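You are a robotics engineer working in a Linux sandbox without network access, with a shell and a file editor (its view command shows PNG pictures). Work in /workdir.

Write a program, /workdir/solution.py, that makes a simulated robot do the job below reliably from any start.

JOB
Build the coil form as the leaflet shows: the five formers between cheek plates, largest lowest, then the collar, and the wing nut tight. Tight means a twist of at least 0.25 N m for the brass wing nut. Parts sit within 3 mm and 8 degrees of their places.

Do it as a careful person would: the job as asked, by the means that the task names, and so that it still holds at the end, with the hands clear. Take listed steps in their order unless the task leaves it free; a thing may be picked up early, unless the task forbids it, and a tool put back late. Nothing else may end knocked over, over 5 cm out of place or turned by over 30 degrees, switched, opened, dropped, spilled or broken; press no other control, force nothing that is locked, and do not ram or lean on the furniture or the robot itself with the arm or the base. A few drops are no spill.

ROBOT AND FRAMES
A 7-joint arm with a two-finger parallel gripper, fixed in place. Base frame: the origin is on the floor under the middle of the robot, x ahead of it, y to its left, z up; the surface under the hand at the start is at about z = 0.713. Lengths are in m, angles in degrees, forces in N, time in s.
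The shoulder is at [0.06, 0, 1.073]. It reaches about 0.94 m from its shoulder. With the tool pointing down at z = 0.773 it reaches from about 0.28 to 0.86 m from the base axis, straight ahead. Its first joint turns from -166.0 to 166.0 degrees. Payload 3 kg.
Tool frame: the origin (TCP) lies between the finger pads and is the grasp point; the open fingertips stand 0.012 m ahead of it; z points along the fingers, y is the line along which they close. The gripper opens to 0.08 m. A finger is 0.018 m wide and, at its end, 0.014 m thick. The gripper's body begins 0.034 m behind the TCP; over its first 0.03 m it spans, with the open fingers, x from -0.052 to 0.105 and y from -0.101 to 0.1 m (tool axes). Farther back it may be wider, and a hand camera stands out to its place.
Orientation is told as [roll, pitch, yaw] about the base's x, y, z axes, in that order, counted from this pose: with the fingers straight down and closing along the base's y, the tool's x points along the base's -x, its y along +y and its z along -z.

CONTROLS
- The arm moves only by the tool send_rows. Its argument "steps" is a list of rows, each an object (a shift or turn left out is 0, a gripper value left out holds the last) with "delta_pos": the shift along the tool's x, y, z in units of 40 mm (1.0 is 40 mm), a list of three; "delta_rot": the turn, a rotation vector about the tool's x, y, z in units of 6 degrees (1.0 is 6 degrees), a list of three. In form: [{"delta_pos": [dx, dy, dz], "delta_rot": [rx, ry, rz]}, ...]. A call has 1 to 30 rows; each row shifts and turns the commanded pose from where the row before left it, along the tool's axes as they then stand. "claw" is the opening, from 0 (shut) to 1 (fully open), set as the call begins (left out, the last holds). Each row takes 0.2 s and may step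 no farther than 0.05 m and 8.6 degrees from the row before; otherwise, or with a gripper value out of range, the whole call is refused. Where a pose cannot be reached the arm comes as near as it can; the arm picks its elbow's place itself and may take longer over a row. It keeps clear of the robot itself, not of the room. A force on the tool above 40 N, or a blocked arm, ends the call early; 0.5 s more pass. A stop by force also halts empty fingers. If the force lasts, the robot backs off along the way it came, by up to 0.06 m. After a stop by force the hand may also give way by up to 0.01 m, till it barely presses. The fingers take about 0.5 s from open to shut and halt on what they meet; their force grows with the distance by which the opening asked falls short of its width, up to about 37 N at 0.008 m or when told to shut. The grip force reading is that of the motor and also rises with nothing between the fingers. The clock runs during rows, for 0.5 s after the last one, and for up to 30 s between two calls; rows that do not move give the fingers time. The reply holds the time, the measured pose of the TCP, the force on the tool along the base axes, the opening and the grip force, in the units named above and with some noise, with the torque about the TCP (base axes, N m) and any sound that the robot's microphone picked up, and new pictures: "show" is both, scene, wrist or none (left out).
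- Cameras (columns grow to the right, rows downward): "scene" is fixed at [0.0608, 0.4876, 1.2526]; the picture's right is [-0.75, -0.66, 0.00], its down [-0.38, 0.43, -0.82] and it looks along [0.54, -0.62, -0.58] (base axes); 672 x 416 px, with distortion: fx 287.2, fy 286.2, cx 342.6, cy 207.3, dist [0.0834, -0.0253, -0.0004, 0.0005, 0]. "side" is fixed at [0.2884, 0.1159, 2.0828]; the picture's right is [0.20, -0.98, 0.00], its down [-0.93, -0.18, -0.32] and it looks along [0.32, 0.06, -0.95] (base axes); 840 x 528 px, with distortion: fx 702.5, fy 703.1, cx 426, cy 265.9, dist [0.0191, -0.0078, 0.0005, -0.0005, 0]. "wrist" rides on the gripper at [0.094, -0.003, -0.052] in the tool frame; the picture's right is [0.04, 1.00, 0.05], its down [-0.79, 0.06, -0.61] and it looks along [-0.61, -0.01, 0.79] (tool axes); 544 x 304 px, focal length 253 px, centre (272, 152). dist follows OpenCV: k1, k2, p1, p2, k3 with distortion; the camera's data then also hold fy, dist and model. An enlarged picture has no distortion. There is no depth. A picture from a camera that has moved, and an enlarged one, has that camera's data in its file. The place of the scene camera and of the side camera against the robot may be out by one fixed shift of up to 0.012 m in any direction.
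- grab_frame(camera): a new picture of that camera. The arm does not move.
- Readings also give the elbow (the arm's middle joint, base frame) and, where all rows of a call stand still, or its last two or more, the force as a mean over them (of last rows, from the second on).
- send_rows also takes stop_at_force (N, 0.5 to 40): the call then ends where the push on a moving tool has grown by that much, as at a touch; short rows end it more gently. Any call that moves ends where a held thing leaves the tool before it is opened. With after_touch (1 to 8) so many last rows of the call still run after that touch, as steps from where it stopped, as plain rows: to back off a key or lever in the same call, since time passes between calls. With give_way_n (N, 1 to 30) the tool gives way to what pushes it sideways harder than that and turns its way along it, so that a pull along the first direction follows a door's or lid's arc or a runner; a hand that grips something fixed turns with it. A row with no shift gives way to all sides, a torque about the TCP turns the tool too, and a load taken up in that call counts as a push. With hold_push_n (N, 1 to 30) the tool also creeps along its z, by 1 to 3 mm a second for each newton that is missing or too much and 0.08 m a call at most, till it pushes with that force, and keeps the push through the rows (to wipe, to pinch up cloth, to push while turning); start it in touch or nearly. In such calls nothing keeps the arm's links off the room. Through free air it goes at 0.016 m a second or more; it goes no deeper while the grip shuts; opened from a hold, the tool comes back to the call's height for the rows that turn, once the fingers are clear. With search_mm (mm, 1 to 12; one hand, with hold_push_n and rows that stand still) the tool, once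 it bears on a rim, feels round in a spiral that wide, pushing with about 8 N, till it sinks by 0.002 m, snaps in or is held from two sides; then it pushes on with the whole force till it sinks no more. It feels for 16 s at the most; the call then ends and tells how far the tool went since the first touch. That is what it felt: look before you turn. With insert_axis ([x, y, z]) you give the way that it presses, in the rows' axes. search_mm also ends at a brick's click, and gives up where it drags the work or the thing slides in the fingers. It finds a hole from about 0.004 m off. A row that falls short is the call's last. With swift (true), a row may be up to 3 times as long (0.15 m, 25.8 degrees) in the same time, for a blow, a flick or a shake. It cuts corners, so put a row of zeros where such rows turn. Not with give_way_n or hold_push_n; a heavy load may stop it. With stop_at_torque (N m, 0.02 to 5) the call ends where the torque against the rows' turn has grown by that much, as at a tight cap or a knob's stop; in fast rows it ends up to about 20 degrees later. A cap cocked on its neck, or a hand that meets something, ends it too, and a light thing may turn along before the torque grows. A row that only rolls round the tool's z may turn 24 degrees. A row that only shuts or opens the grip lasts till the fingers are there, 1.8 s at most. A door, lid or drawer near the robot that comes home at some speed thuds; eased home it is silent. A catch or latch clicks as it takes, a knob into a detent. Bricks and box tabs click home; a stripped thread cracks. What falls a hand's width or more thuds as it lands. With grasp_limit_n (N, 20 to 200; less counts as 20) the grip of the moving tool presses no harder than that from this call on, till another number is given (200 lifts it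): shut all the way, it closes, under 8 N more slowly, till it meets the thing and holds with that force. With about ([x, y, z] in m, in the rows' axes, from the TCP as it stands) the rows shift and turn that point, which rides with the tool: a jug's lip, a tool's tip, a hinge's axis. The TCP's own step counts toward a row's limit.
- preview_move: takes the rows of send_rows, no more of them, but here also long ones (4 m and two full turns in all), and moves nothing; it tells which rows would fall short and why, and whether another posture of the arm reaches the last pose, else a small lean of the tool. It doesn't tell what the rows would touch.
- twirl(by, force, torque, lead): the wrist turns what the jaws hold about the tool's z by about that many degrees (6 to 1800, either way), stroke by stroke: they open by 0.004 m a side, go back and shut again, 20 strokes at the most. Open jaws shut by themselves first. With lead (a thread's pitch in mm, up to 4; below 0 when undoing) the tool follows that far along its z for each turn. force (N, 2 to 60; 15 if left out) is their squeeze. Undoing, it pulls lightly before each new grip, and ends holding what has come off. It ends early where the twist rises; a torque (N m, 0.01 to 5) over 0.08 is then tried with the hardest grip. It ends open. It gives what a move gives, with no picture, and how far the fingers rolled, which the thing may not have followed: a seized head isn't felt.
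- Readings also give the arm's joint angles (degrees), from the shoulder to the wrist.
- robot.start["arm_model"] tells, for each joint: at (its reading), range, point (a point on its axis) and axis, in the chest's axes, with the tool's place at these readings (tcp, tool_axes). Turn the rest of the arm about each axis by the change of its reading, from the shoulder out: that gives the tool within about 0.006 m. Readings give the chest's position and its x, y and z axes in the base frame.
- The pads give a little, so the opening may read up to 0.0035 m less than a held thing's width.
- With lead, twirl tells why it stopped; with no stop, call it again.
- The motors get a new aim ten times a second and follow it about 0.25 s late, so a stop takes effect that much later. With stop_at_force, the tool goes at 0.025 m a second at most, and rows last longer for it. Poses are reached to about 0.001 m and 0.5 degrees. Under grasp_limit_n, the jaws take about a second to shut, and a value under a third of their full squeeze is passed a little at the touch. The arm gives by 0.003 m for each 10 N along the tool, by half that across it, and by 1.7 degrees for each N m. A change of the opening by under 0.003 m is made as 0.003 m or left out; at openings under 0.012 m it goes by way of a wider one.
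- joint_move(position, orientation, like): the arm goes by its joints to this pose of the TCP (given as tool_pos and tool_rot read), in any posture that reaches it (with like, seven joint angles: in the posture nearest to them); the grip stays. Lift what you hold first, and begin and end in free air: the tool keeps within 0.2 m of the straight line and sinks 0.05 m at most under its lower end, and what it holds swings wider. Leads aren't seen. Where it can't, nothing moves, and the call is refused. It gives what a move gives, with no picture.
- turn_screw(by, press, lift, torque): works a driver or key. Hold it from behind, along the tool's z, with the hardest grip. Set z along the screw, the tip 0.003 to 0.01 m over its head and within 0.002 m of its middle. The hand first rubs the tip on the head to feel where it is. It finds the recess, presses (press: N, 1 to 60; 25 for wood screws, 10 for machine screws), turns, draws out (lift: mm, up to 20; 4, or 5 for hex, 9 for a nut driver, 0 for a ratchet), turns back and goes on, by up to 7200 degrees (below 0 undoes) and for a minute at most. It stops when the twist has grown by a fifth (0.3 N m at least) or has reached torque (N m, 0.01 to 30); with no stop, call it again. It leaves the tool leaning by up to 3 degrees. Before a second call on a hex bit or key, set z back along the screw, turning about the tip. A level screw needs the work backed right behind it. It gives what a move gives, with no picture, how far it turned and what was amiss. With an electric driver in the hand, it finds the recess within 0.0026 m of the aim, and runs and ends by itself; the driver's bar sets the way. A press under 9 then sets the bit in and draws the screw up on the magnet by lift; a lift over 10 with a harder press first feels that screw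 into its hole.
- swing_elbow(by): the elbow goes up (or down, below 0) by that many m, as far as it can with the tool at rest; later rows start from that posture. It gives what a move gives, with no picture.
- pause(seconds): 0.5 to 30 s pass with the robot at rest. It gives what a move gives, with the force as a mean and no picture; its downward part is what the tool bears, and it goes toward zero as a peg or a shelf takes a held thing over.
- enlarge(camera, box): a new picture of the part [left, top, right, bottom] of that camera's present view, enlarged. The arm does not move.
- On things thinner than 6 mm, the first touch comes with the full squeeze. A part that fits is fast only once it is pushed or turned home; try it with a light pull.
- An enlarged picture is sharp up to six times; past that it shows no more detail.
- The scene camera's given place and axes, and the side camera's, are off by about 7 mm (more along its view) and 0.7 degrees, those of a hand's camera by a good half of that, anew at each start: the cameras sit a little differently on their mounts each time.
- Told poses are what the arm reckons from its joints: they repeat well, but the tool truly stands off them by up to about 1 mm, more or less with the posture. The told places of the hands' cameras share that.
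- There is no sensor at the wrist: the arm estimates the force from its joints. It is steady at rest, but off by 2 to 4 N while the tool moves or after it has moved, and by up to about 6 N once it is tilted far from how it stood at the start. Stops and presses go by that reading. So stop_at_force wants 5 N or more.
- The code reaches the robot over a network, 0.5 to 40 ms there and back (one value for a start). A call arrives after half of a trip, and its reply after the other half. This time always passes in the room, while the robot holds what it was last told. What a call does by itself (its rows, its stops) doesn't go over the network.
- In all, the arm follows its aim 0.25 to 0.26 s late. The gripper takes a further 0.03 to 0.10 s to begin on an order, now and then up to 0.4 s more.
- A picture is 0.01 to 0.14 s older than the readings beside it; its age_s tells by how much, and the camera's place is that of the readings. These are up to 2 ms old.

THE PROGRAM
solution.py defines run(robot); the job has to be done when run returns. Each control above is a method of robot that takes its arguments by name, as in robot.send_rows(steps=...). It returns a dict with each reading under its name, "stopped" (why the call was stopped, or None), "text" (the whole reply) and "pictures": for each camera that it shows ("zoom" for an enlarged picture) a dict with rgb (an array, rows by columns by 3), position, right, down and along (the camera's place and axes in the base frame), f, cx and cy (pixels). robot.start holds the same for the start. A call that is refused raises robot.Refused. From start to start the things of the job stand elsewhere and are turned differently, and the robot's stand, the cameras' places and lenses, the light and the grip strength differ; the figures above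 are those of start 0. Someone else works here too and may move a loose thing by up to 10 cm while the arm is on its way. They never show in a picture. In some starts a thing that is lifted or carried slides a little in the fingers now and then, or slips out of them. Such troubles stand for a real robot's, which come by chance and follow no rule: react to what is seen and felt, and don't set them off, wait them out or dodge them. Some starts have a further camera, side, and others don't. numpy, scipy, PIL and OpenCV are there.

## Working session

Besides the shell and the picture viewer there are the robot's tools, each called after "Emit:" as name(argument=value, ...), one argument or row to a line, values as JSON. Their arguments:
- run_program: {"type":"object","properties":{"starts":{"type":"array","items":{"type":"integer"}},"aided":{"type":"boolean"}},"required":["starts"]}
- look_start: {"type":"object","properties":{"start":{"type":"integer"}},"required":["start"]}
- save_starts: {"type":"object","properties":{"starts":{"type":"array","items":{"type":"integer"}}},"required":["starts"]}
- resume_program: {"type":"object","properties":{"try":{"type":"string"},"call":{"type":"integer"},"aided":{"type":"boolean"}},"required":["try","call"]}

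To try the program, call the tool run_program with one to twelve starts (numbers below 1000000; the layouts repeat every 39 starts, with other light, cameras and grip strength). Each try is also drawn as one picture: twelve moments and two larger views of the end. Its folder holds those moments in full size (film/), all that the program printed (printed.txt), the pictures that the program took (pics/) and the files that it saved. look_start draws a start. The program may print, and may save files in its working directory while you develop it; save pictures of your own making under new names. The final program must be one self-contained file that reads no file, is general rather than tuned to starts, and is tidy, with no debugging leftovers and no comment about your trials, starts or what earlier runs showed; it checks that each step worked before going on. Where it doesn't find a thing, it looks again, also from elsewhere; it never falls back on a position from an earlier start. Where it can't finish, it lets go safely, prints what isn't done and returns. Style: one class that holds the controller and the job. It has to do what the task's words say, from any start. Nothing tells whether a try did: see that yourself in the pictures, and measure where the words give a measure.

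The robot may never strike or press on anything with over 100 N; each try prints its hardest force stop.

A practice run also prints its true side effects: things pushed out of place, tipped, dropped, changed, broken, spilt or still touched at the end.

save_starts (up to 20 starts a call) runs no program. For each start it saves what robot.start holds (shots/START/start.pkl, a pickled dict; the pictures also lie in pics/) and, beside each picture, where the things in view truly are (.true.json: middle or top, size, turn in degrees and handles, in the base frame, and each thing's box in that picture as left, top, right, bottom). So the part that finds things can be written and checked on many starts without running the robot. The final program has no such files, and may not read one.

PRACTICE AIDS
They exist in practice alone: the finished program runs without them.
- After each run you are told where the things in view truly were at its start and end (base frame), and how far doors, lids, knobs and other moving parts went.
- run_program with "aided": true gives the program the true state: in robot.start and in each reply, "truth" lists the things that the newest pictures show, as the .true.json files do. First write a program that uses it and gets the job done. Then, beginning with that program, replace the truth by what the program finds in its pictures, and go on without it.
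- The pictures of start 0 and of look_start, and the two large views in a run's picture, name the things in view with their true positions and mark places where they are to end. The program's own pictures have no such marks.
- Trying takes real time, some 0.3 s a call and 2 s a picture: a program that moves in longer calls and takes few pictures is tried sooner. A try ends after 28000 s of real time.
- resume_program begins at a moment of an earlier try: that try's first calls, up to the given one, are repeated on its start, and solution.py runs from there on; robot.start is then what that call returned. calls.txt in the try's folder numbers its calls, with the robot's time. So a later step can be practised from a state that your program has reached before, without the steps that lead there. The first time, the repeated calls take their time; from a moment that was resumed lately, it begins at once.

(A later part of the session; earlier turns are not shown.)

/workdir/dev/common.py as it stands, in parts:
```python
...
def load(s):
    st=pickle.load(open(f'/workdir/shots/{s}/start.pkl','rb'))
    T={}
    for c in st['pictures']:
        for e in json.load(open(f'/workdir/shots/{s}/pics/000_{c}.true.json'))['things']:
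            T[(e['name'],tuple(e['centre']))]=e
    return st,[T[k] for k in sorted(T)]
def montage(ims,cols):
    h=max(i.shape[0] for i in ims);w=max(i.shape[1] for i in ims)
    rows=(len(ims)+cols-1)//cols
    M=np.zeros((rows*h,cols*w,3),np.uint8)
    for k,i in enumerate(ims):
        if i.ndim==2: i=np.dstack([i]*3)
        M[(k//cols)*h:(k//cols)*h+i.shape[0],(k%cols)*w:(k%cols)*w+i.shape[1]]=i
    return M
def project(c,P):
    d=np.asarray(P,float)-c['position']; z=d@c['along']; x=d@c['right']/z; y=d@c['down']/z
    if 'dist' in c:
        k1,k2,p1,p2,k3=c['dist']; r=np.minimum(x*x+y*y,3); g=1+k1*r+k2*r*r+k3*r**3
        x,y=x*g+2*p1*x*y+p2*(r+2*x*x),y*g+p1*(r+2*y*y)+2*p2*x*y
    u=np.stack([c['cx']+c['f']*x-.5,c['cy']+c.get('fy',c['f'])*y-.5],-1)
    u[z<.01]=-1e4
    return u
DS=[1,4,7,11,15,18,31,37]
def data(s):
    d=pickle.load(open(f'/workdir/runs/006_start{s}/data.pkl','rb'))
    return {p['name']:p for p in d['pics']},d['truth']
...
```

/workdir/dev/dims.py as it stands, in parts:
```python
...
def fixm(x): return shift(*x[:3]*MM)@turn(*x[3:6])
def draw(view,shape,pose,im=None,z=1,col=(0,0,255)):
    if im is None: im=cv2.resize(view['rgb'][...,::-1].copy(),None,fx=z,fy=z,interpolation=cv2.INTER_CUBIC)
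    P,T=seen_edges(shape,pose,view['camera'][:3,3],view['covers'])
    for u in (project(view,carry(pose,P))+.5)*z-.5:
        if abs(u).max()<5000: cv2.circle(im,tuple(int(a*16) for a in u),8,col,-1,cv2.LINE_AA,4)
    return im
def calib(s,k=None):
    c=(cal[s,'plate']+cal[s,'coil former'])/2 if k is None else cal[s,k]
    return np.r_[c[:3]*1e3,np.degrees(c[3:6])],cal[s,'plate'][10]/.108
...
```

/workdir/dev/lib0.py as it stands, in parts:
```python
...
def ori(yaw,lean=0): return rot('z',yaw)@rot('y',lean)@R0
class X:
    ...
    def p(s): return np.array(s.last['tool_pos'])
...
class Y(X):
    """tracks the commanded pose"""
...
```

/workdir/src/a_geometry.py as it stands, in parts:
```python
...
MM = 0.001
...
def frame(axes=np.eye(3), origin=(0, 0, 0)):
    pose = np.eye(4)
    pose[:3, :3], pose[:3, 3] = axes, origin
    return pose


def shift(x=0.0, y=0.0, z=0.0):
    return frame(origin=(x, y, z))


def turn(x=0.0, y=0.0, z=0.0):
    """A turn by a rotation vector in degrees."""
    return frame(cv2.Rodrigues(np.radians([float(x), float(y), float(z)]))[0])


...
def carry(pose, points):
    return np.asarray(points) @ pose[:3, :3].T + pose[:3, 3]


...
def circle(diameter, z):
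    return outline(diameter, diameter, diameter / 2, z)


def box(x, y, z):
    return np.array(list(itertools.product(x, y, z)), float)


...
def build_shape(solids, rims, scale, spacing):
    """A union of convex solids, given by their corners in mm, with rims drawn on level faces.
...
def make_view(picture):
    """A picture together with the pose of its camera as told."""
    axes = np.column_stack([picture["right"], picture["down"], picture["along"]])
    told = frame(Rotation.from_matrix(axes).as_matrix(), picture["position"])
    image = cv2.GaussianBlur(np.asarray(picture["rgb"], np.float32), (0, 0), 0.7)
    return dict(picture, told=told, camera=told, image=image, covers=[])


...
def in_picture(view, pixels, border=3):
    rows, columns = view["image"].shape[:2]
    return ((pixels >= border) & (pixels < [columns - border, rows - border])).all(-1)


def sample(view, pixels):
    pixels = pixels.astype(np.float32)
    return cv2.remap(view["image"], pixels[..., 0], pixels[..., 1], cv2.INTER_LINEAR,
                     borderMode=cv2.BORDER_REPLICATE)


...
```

View /workdir/dev/a.png

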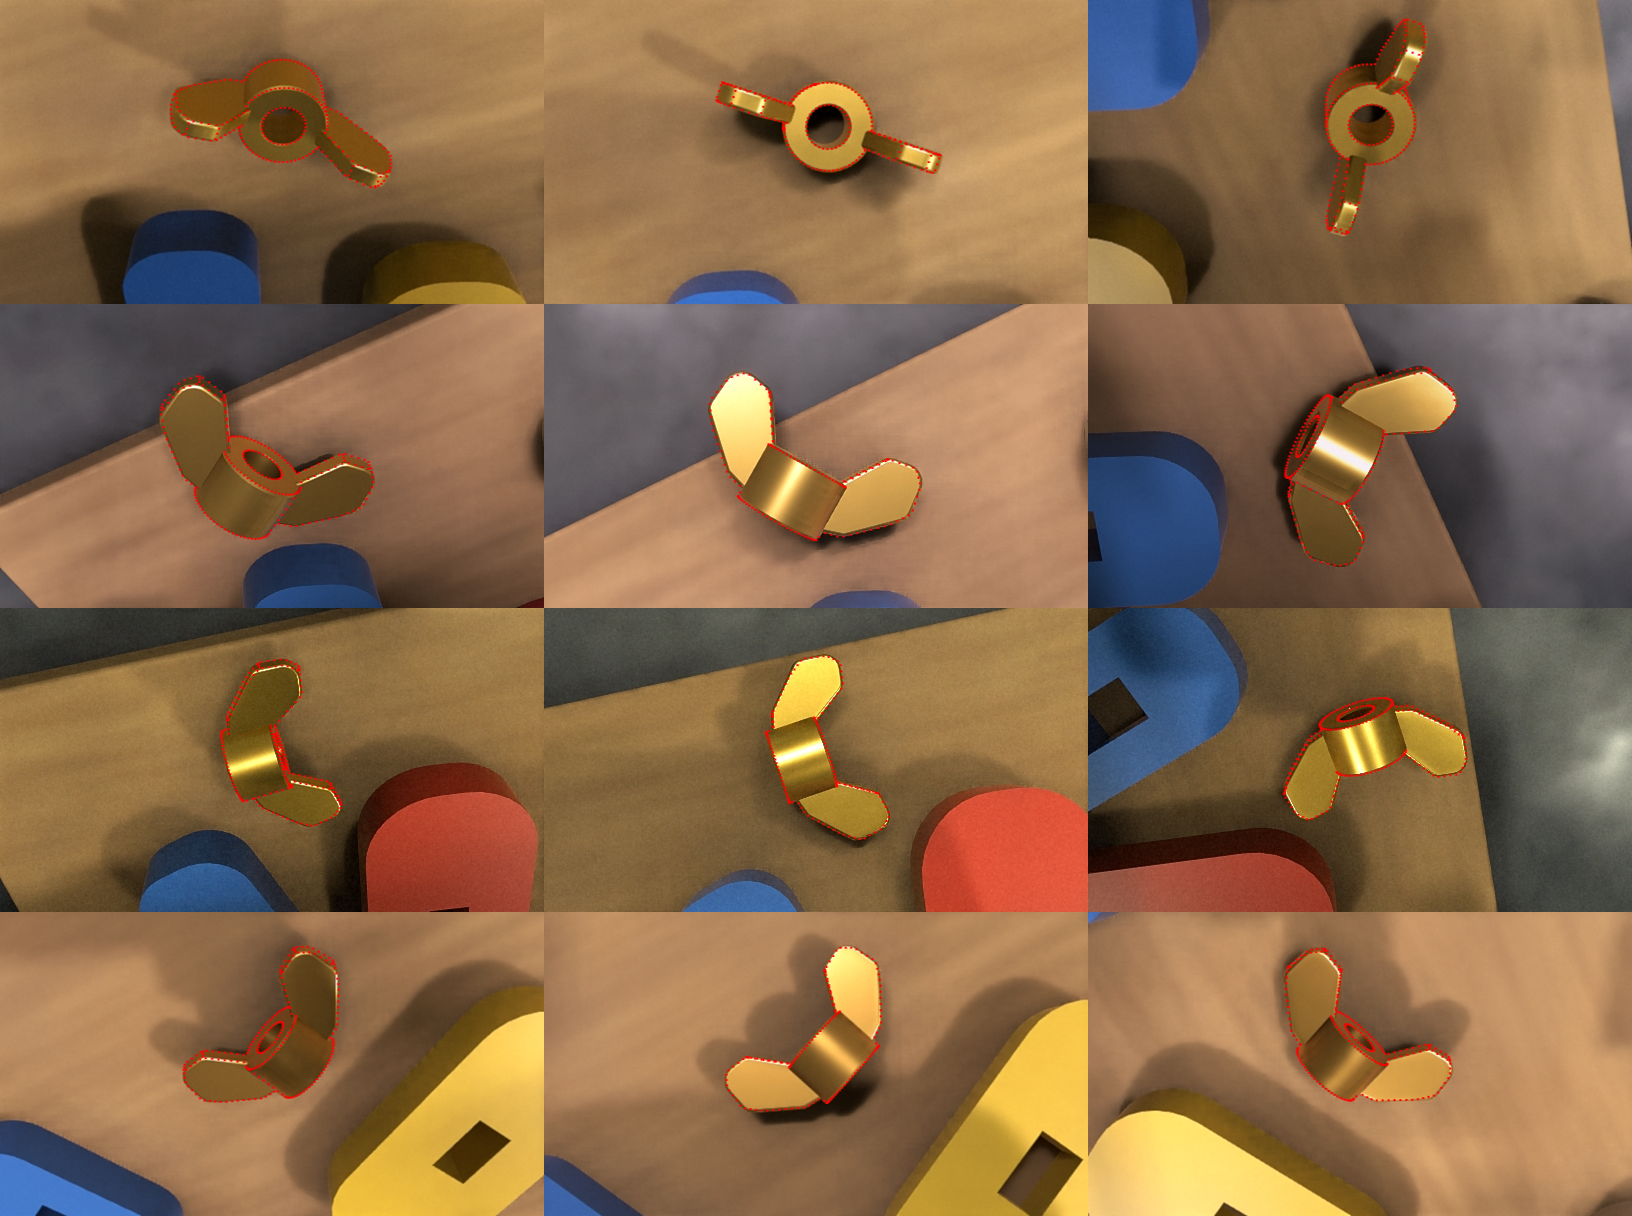

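```bash
cd /workdir; cat > dev/fing.py <<'E'
from dims import *
def tool(p): return frame(Rotation.from_euler('xyz',p['tool_rot'],degrees=True).as_matrix()@np.diag([-1,1,-1]),p['tool_pos'])
def fingers(g):
    h=g/MM/2
    return build_shape([[box((-9,9),(s*h,s*(h+8)),(12,)),box((-9,9),(s*h,s*(h+15)),(-5,)),box((-10.5,10.5),(s*h,s*(h+26)),(-30,-40))] for s in (1,-1)],[],1,1)
ims=[]
for s in [1,7,11,18]:
    D,T=data(s); f0,sc=calib(s)
    for k in ['fing0z','fing3z','fing6z']:
        v=make_view(D[k]); v['camera']=v['told']@fixm(f0); v['rgb']=(255*(v['rgb']/255.)**.6).astype(np.uint8)
        ims.append(draw(v,fingers(v['grip']),tool(v)))
cv2.imwrite('/workdir/dev/a.png',montage(ims,3))
E
python dev/fing.py
```

```text
(no output)
```

View /workdir/dev/a.png

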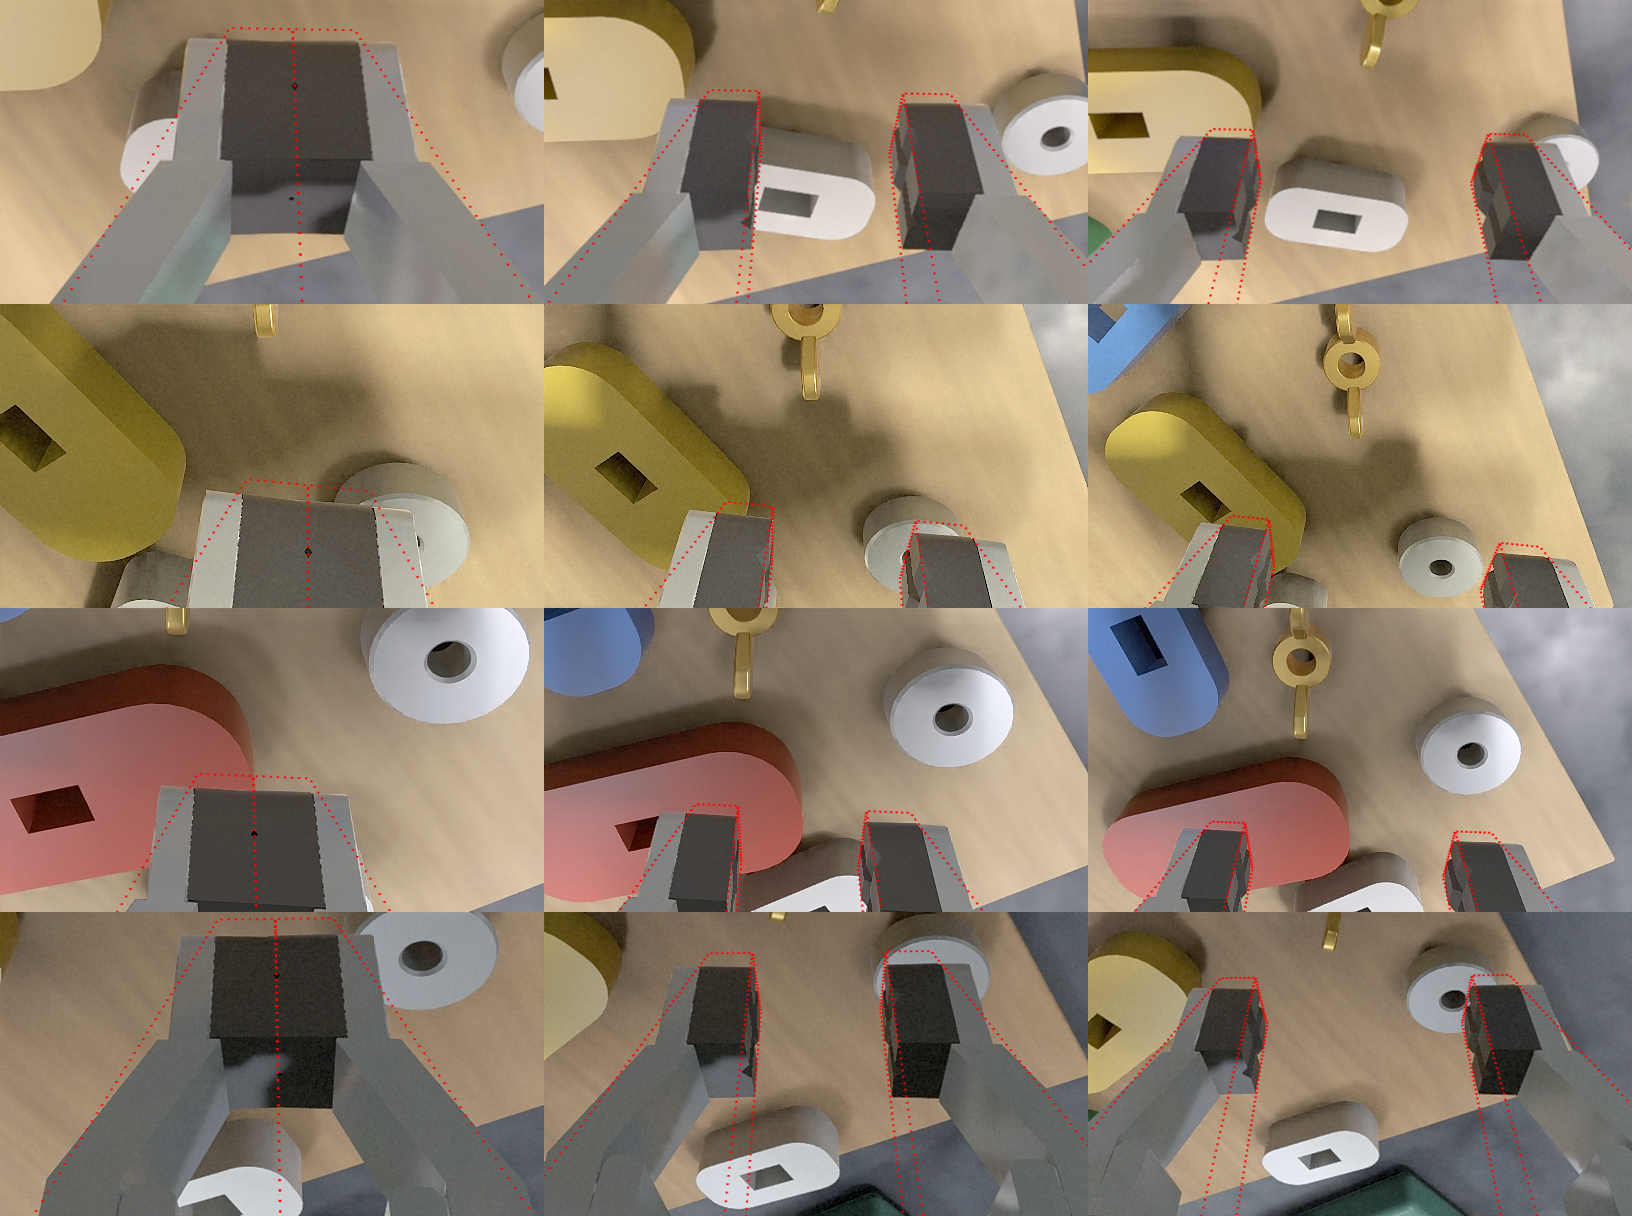

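```bash
cd /workdir; cat dev/lib0.py > solution.py; cat >> solution.py <<'E'
def run(robot):
    x=Y(robot); f=open('log.txt','w')
    def go(tag,p,R=None,**kw):
        R=x.cR if R is None else R
        x.go(p,R,quiet=True,**kw)
        print(tag,((x.p-p)*1e3).round(1),np.degrees(Rot.from_matrix(x.R@R.T).as_rotvec()).round(1),x.last['wrist_force'],x.last['ft_torque'],file=f)
    P=np.array([.62,.2,.95]); R=ori(20,20)
    go('init',P,R)
    for k in range(2):
      for d in [(0,0,.02),(.02,0,0),(0,.02,0),(0,0,-.02)]:
        x.go(P+d,R,quiet=True); go('from %s'%(d,),P)
    for i in range(8): go('slow down',P-[0,0,.005*(i+1)],stop_at_force=8)
    for i in range(3): go('stay',x.cp)
    for i in range(8): go('y+0.4',x.cp+[0,.0004,0])
    for i in range(8): go('y-0.4 z-2',x.cp+[0,-.0004,-.002],stop_at_force=8)
    for i in range(6): go('spin',x.cp,ori(20+30*(i+1),0))
    print(x.last['joint angles'],file=f)
    r=robot.swing_elbow(by=.3); print(r['text'],file=f)
    go('stay',x.cp); go('up',x.cp+[0,0,.02])
    for c in [.5,.3,.35,.62,.6,.55]:
        r=robot.send_rows(steps=[{}],claw=c); print(c*80,r['grip_width'],r['finger_force'],r['time_s'],file=f)
E
```

```text
(no output)
```

Emit:
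run_program(
  starts=[0],
  aided=true,
)

```text
start 0: the program ran to its end; ended at 59 s after 59 calls; force stops 0; side effects: none; picture: runs/007_start0/film.png
truly, at the start (base frame, m): former arbor middle [0.701, 0.192, 0.785], turned -118.0 degrees; brown cheek plate middle [0.575, 0.512, 0.734], turned 96.0 degrees; red coil former middle [0.695, -0.09, 0.729], turned -95.0 degrees; brown cheek plate middle [0.618, 0.43, 0.734], turned -89.0 degrees; yellow coil former middle [0.8, -0.15, 0.729], turned -19.0 degrees; brown cheek plate middle [0.655, 0.358, 0.734], turned -75.0 degrees; green coil former middle [0.777, -0.026, 0.729], turned 25.0 degrees; brown cheek plate middle [0.706, 0.566, 0.734], turned -75.0 degrees; blue coil former middle [0.683, -0.153, 0.729], turned -36.0 degrees; brown cheek plate middle [0.741, 0.495, 0.734], turned -60.0 degrees; white coil former middle [0.685, -0.033, 0.729], turned 55.0 degrees; brown cheek plate middle [0.779, 0.414, 0.734], turned 118.0 degrees; clamp collar middle [0.578, -0.021, 0.728], turned 4.0 degrees; brass wing nut middle [0.578, -0.116, 0.733], turned 27.0 degrees; cheek board middle [0.678, 0.463, 0.722], turned -65.0 degrees
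truly, at the end (base frame, m): former arbor middle [0.701, 0.192, 0.785], turned -118.0 degrees; brown cheek plate middle [0.575, 0.512, 0.734], turned 96.0 degrees; red coil former middle [0.695, -0.09, 0.729], turned -95.0 degrees; brown cheek plate middle [0.618, 0.43, 0.734], turned -89.0 degrees; yellow coil former middle [0.8, -0.15, 0.729], turned -19.0 degrees; brown cheek plate middle [0.655, 0.358, 0.734], turned -75.0 degrees; green coil former middle [0.777, -0.026, 0.729], turned 25.0 degrees; brown cheek plate middle [0.706, 0.566, 0.734], turned -75.0 degrees; blue coil former middle [0.683, -0.153, 0.729], turned -36.0 degrees; brown cheek plate middle [0.741, 0.495, 0.734], turned -60.0 degrees; white coil former middle [0.685, -0.033, 0.729], turned 55.0 degrees; brown cheek plate middle [0.779, 0.414, 0.734], turned 118.0 degrees; clamp collar middle [0.578, -0.021, 0.728], turned 4.0 degrees; brass wing nut middle [0.578, -0.116, 0.733], turned 27.0 degrees; cheek board middle [0.678, 0.463, 0.722], turned -65.0 degrees; former board middle [0.708, -0.092, 0.718], turned -92.0 degrees
```

```bash
cd /workdir; cat $(ls -d runs/* | tail -1)/log.txt; python - <<'E'
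import sys; sys.path.insert(0,'dev')
from common import *
for s in range(39):
    st,T=load(s)
    a=[e for e in T if 'arbor' in e['name']][0]
    for e in T:
        if 'leaf' in e['name']: print(s,e['centre'],e['size'],e['yaw'],e['tilt'],a['centre'])
E
```

```text
init [ 0.3 -0.2 -0.5] [-0.1  0.1  0. ] [-2.6, 0.4, 1.8] [0.06, -0.33, 0.18]
from (0, 0, 0.02) [ 0.4 -0.3 -0.4] [-0.1  0.1 -0.1] [-1.4, 0.0, 1.4] [0.04, -0.21, 0.11]
from (0.02, 0, 0) [ 0.3  0.2 -0.4] [-0.1 -0.  -0.1] [-0.5, -0.2, 1.6] [0.15, -0.28, -0.14]
from (0, 0.02, 0) [-0.2 -0.3  0. ] [-0.1 -0.  -0.1] [-1.6, -0.5, 1.4] [0.06, -0.04, 0.02]
from (0, 0, -0.02) [-0.1  0.  -0.3] [-0.1 -0.  -0.1] [-2.5, 1.2, 1.4] [-0.12, -0.37, 0.03]
from (0, 0, 0.02) [ 0.1  0.3 -0.4] [-0.1  0.1 -0.1] [-2.1, -0.2, 1.7] [0.04, -0.23, 0.1]
from (0.02, 0, 0) [-0.2  0.2  0.1] [-0.1 -0.  -0.1] [-1.1, -0.6, 2.0] [0.19, -0.15, 0.13]
from (0, 0.02, 0) [-0.3  0.6  0. ] [-0.1 -0.  -0.1] [-0.5, 0.8, 1.5] [-0.03, -0.06, 0.14]
from (0, 0, -0.02) [0.  0.7 0.3] [-0.1 -0.  -0.1] [-2.2, -0.2, 1.8] [0.17, -0.31, -0.15]
slow down [0.5 0.  0. ] [-0.1 -0.  -0.1] [-1.1, -0.6, 2.7] [0.02, -0.25, 0.03]
slow down [ 0.7 -0.1  0. ] [-0.1 -0.  -0.1] [-2.2, -1.4, 2.1] [0.08, -0.26, -0.09]
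slow down [ 0.  -0.3  0. ] [-0.1 -0.  -0.1] [-1.7, 0.3, 0.1] [-0.03, -0.07, -0.17]
slow down [ 0.2 -0.1  0.2] [-0.1 -0.  -0.1] [-1.2, -0.6, 2.4] [0.11, -0.13, -0.12]
slow down [ 0.2 -0.2 -0.3] [-0.1 -0.  -0.1] [-0.9, -0.7, 2.9] [0.07, -0.21, -0.12]
slow down [ 0.2  0.1 -0.1] [-0.1 -0.  -0.1] [-0.7, 1.1, 1.7] [-0.16, -0.19, 0.03]
slow down [ 0.1  0.  -0.1] [-0.1 -0.  -0.1] [-1.9, 0.4, 2.0] [0.06, -0.3, 0.12]
slow down [-0.1  0.3 -0.5] [-0.1 -0.  -0.1] [-2.4, -0.5, 2.0] [0.11, -0.25, 0.13]
stay [ 0.   0.3 -0.2] [-0.1 -0.  -0.1] [-2.4, -0.5, 2.0] [0.11, -0.24, 0.13]
stay [-0.1  0.3 -0.3] [-0.1 -0.  -0.1] [-2.3, -0.5, 2.0] [0.11, -0.23, 0.13]
stay [ 0.   0.3 -0.3] [-0.1 -0.  -0.1] [-2.4, -0.5, 2.0] [0.11, -0.24, 0.14]
y+0.4 [ 0.  -0.1 -0.3] [-0.1 -0.  -0.1] [-2.3, -0.5, 2.0] [0.12, -0.23, 0.12]
y+0.4 [-0.5  0.1 -0.1] [-0.1 -0.  -0.1] [-1.3, 0.3, 1.6] [0.01, -0.16, 0.12]
y+0.4 [-0.5 -0.3 -0.2] [-0.1 -0.  -0.1] [-1.2, 0.4, 1.6] [0.0, -0.16, 0.13]
y+0.4 [ 0.4  0.1 -0.2] [-0.1 -0.  -0.1] [-1.6, -1.1, 1.0] [0.17, -0.17, 0.05]
y+0.4 [-0.3  0.6  0. ] [-0.1 -0.  -0.1] [-2.6, -0.2, 1.2] [0.08, -0.3, 0.03]
y+0.4 [-0.3  0.1  0. ] [-0.1 -0.  -0.1] [-2.6, -0.2, 1.2] [0.08, -0.29, 0.05]
y+0.4 [-0.2 -0.3  0. ] [-0.1 -0.  -0.1] [-2.6, -0.2, 1.2] [0.08, -0.3, 0.02]
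y+0.4 [-0.3  0.8 -0.2] [-0.1 -0.  -0.1] [-2.1, -0.9, 2.2] [0.18, -0.28, -0.05]
y-0.4 z-2 [-0.2 -0.3 -0.3] [-0.1 -0.  -0.1] [-1.7, -0.7, 3.9] [0.17, -0.26, 0.01]
y-0.4 z-2 [-0.4  0.1 -0.3] [-0.1 -0.  -0.1] [-2.1, 0.5, 2.8] [0.03, -0.33, 0.03]
y-0.4 z-2 [-0.3  0.6 -0.6] [-0.1 -0.  -0.1] [-1.4, -0.3, 2.5] [0.0, -0.23, -0.04]
y-0.4 z-2 [-0.3  0.3  0. ] [-0.1 -0.  -0.1] [-1.4, 0.7, 2.8] [-0.11, -0.18, -0.01]
y-0.4 z-2 [-0.2  0.2  0. ] [-0.1 -0.  -0.1] [-0.7, 0.1, 2.5] [-0.02, -0.04, -0.05]
y-0.4 z-2 [ 0.4 -0.  -0.3] [-0.1 -0.  -0.1] [-0.8, 1.6, 2.9] [-0.19, -0.16, 0.08]
y-0.4 z-2 [-0.3 -0.  -0.1] [-0.1 -0.  -0.1] [-2.2, 0.0, 3.0] [-0.05, -0.35, 0.04]
y-0.4 z-2 [-0.5  0.3 -0.4] [-0.1 -0.  -0.1] [-2.0, -1.0, 3.4] [-0.01, -0.34, -0.08]
spin [-0.1  0.1 -0.5] [-0.3 -0.  -0.1] [-1.1, 0.6, 1.8] [0.12, -0.12, 0.05]
spin [ 0.   0.2 -0.3] [-0.1  0.1  0.1] [-0.9, 0.6, 1.2] [-0.1, -0.1, 0.04]
spin [ 0.2  0.4 -0.6] [-0.2  0.  -0.1] [-1.1, -1.6, 0.6] [-0.03, -0.19, 0.01]
spin [-0.1  0.2 -0.4] [-0.1  0.1  0.1] [0.7, -0.2, 0.8] [0.13, -0.1, 0.21]
spin [ 0.   0.  -0.4] [-0.1  0.   0.1] [-0.8, -0.2, 0.6] [-0.02, -0.22, -0.07]
spin [ 0.   0.2 -0.3] [0.3 0.1 0.1] [-1.8, 1.5, 2.1] [-0.09, 0.03, -0.05]
[-10.0, 24.9, 30.6, 116.9, -18.0, 42.7, -168.4]
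time_s: 51.2
tool_pos: [0.6196, 0.2005, 0.8939]
tool_rot: [-0.3, 0.0, -160.0]
wrist_force: [-1.7, -0.7, 0.6]
ft_torque: [0.02, -0.15, 0.02]
grip_width: 0.0802
finger_force: 0.0
joint angles: [5.6, 22.2, 14.4, 117.5, -7.7, 41.3, -175.2]
elbow: [0.25, 0.039, 1.335]
out of reach, approached as far as the arm can: row 1
chest position: [-0.0, 0.0, 1.0731]
chest axes: [[1.0, 0.0, 0.0], [0.0, 1.0, 0.0], [0.0, 0.0, 1.0]]
stay [-0.2  0.2 -0.1] [0.3 0.1 0. ] [-1.7, -0.6, 0.6] [0.0, -0.15, 0.01]
up [ 0.  -0.5 -0.2] [ 0.2  0.1 -0.1] [-0.2, -1.0, 0.3] [0.03, 0.06, 0.11]
40.0 0.0399 0.0 53.9
24.0 0.0239 0.1 54.8
28.0 0.0281 0.1 55.8
49.6 0.0502 0.0 56.7
48.0 0.0471 0.1 57.4
44.0 0.0441 0.0 58.6
5 [0.656, 0.55, 0.831] [0.394, 0.181, 0.249] -52.0 0 [0.373, 0.488, 0.775]
22 [0.599, 0.711, 0.828] [0.391, 0.179, 0.247] -44.0 0 [0.36, 0.512, 0.781]
26 [0.581, 0.718, 0.832] [0.396, 0.182, 0.25] -8.0 0 [0.488, 0.456, 0.784]
```

```bash
cd /workdir; cat > dev/colours.py <<'E'
import sys; sys.path[:0]=['/workdir/dev','/workdir/src']
from common import load,data,DS
from dims import *
import collections
H=collections.defaultdict(list)
def add(v,T):
    for e in T:
        n=e['name']; w,l,h=e['size']
        if 'board' in n or 'leaf' in n or 'nut' in n: continue
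        P=shift(*e['centre'][:2],e['foot_top_z'][1])@turn(z=e['yaw']+90)
        if 'arbor' in n: P[2,3]=e['foot_top_z'][0]+.02
        pts=np.array([[a*l,b*w,0] for a in(-.3,-.25,.25,.3) for b in (-.1,0,.1)])
        u=project(v,carry(P,pts))
        if not in_picture(v,u).all() or u[:,1].max()>240: continue
        c=np.median(sample(v,u[None])[0],0); hsv=cv2.cvtColor(np.float32(c[None,None])/255,cv2.COLOR_RGB2HSV)[0,0]
        if hsv[0]>300: hsv[0]-=360
        H[n].append(hsv)
        if 'collar' in n:
            u=project(v,carry(P,circle(.05,-.011))); c=np.median(sample(v,u[None])[0],0);H['wood'].append(cv2.cvtColor(np.float32(c[None,None])/255,cv2.COLOR_RGB2HSV)[0,0])
for s in list(range(41))+[43,78,82,1000,5003,77777,123456,999999]:
    st,T=load(s); add(make_view(st['pictures']['wrist']),T)
for s in DS:
    D,T=data(s)
    for k in D:
        if 'z' not in k and k[4]=='s': v=make_view(D[k]); v['camera']=v['told']@fixm(calib(s)[0]); add(v,T)
for n,a in H.items(): print(n,len(a),*[np.percentile(np.array(a)[:,i],[0,3,50,97,100]).round(2) for i in range(3)])
E
python dev/colours.py
```

```text
Traceback (most recent call last):
  File "/workdir/dev/colours.py", line 25, in <module>
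    if 'z' not in k and k[4]=='s': v=make_view(D[k]); v['camera']=v['told']@fixm(calib(s)[0]); add(v,T)
                        ~^^^
IndexError: string index out of range
```

```bash
cd /workdir; sed -i "s/k\[4\]=='s'/k[4:5]=='s'/" dev/colours.py; python dev/colours.py
```

```text
blue coil former 56 [205.8  209.7  218.03 224.55 226.56] [0.44 0.47 0.66 0.74 0.78] [0.49 0.51 0.72 0.89 0.91]
brown cheek plate 269 [-11.45   4.49  18.53  24.7   26.54] [0.18 0.26 0.48 0.72 0.76] [0.21 0.3  0.48 0.74 0.78]
clamp collar 58 [-40.49 -25.12  40.34 275.09 277.65] [0.   0.   0.08 0.28 0.43] [0.37 0.48 0.74 1.   1.  ]
wood 58 [21.46 23.61 30.49 40.4  41.29] [0.33 0.36 0.46 0.55 0.61] [0.47 0.47 0.66 0.84 0.99]
former arbor 56 [122.29 126.29 158.19 180.57 187.01] [0.09 0.17 0.29 0.35 0.36] [0.28 0.29 0.43 0.64 0.7 ]
green coil former 58 [118.42 119.91 134.58 147.72 151.64] [0.26 0.29 0.48 0.6  0.62] [0.34 0.36 0.56 0.81 0.86]
red coil former 53 [-3.53 -1.4   5.54 10.51 10.81] [0.54 0.57 0.76 0.83 0.85] [0.42 0.44 0.75 0.99 1.  ]
white coil former 60 [-50.63 -36.38  41.43 286.41 292.84] [0.   0.   0.06 0.19 0.25] [0.68 0.76 0.93 1.   1.  ]
yellow coil former 50 [36.07 38.65 45.85 56.77 59.38] [0.3  0.48 0.7  0.87 0.89] [0.56 0.57 0.84 1.   1.  ]
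```

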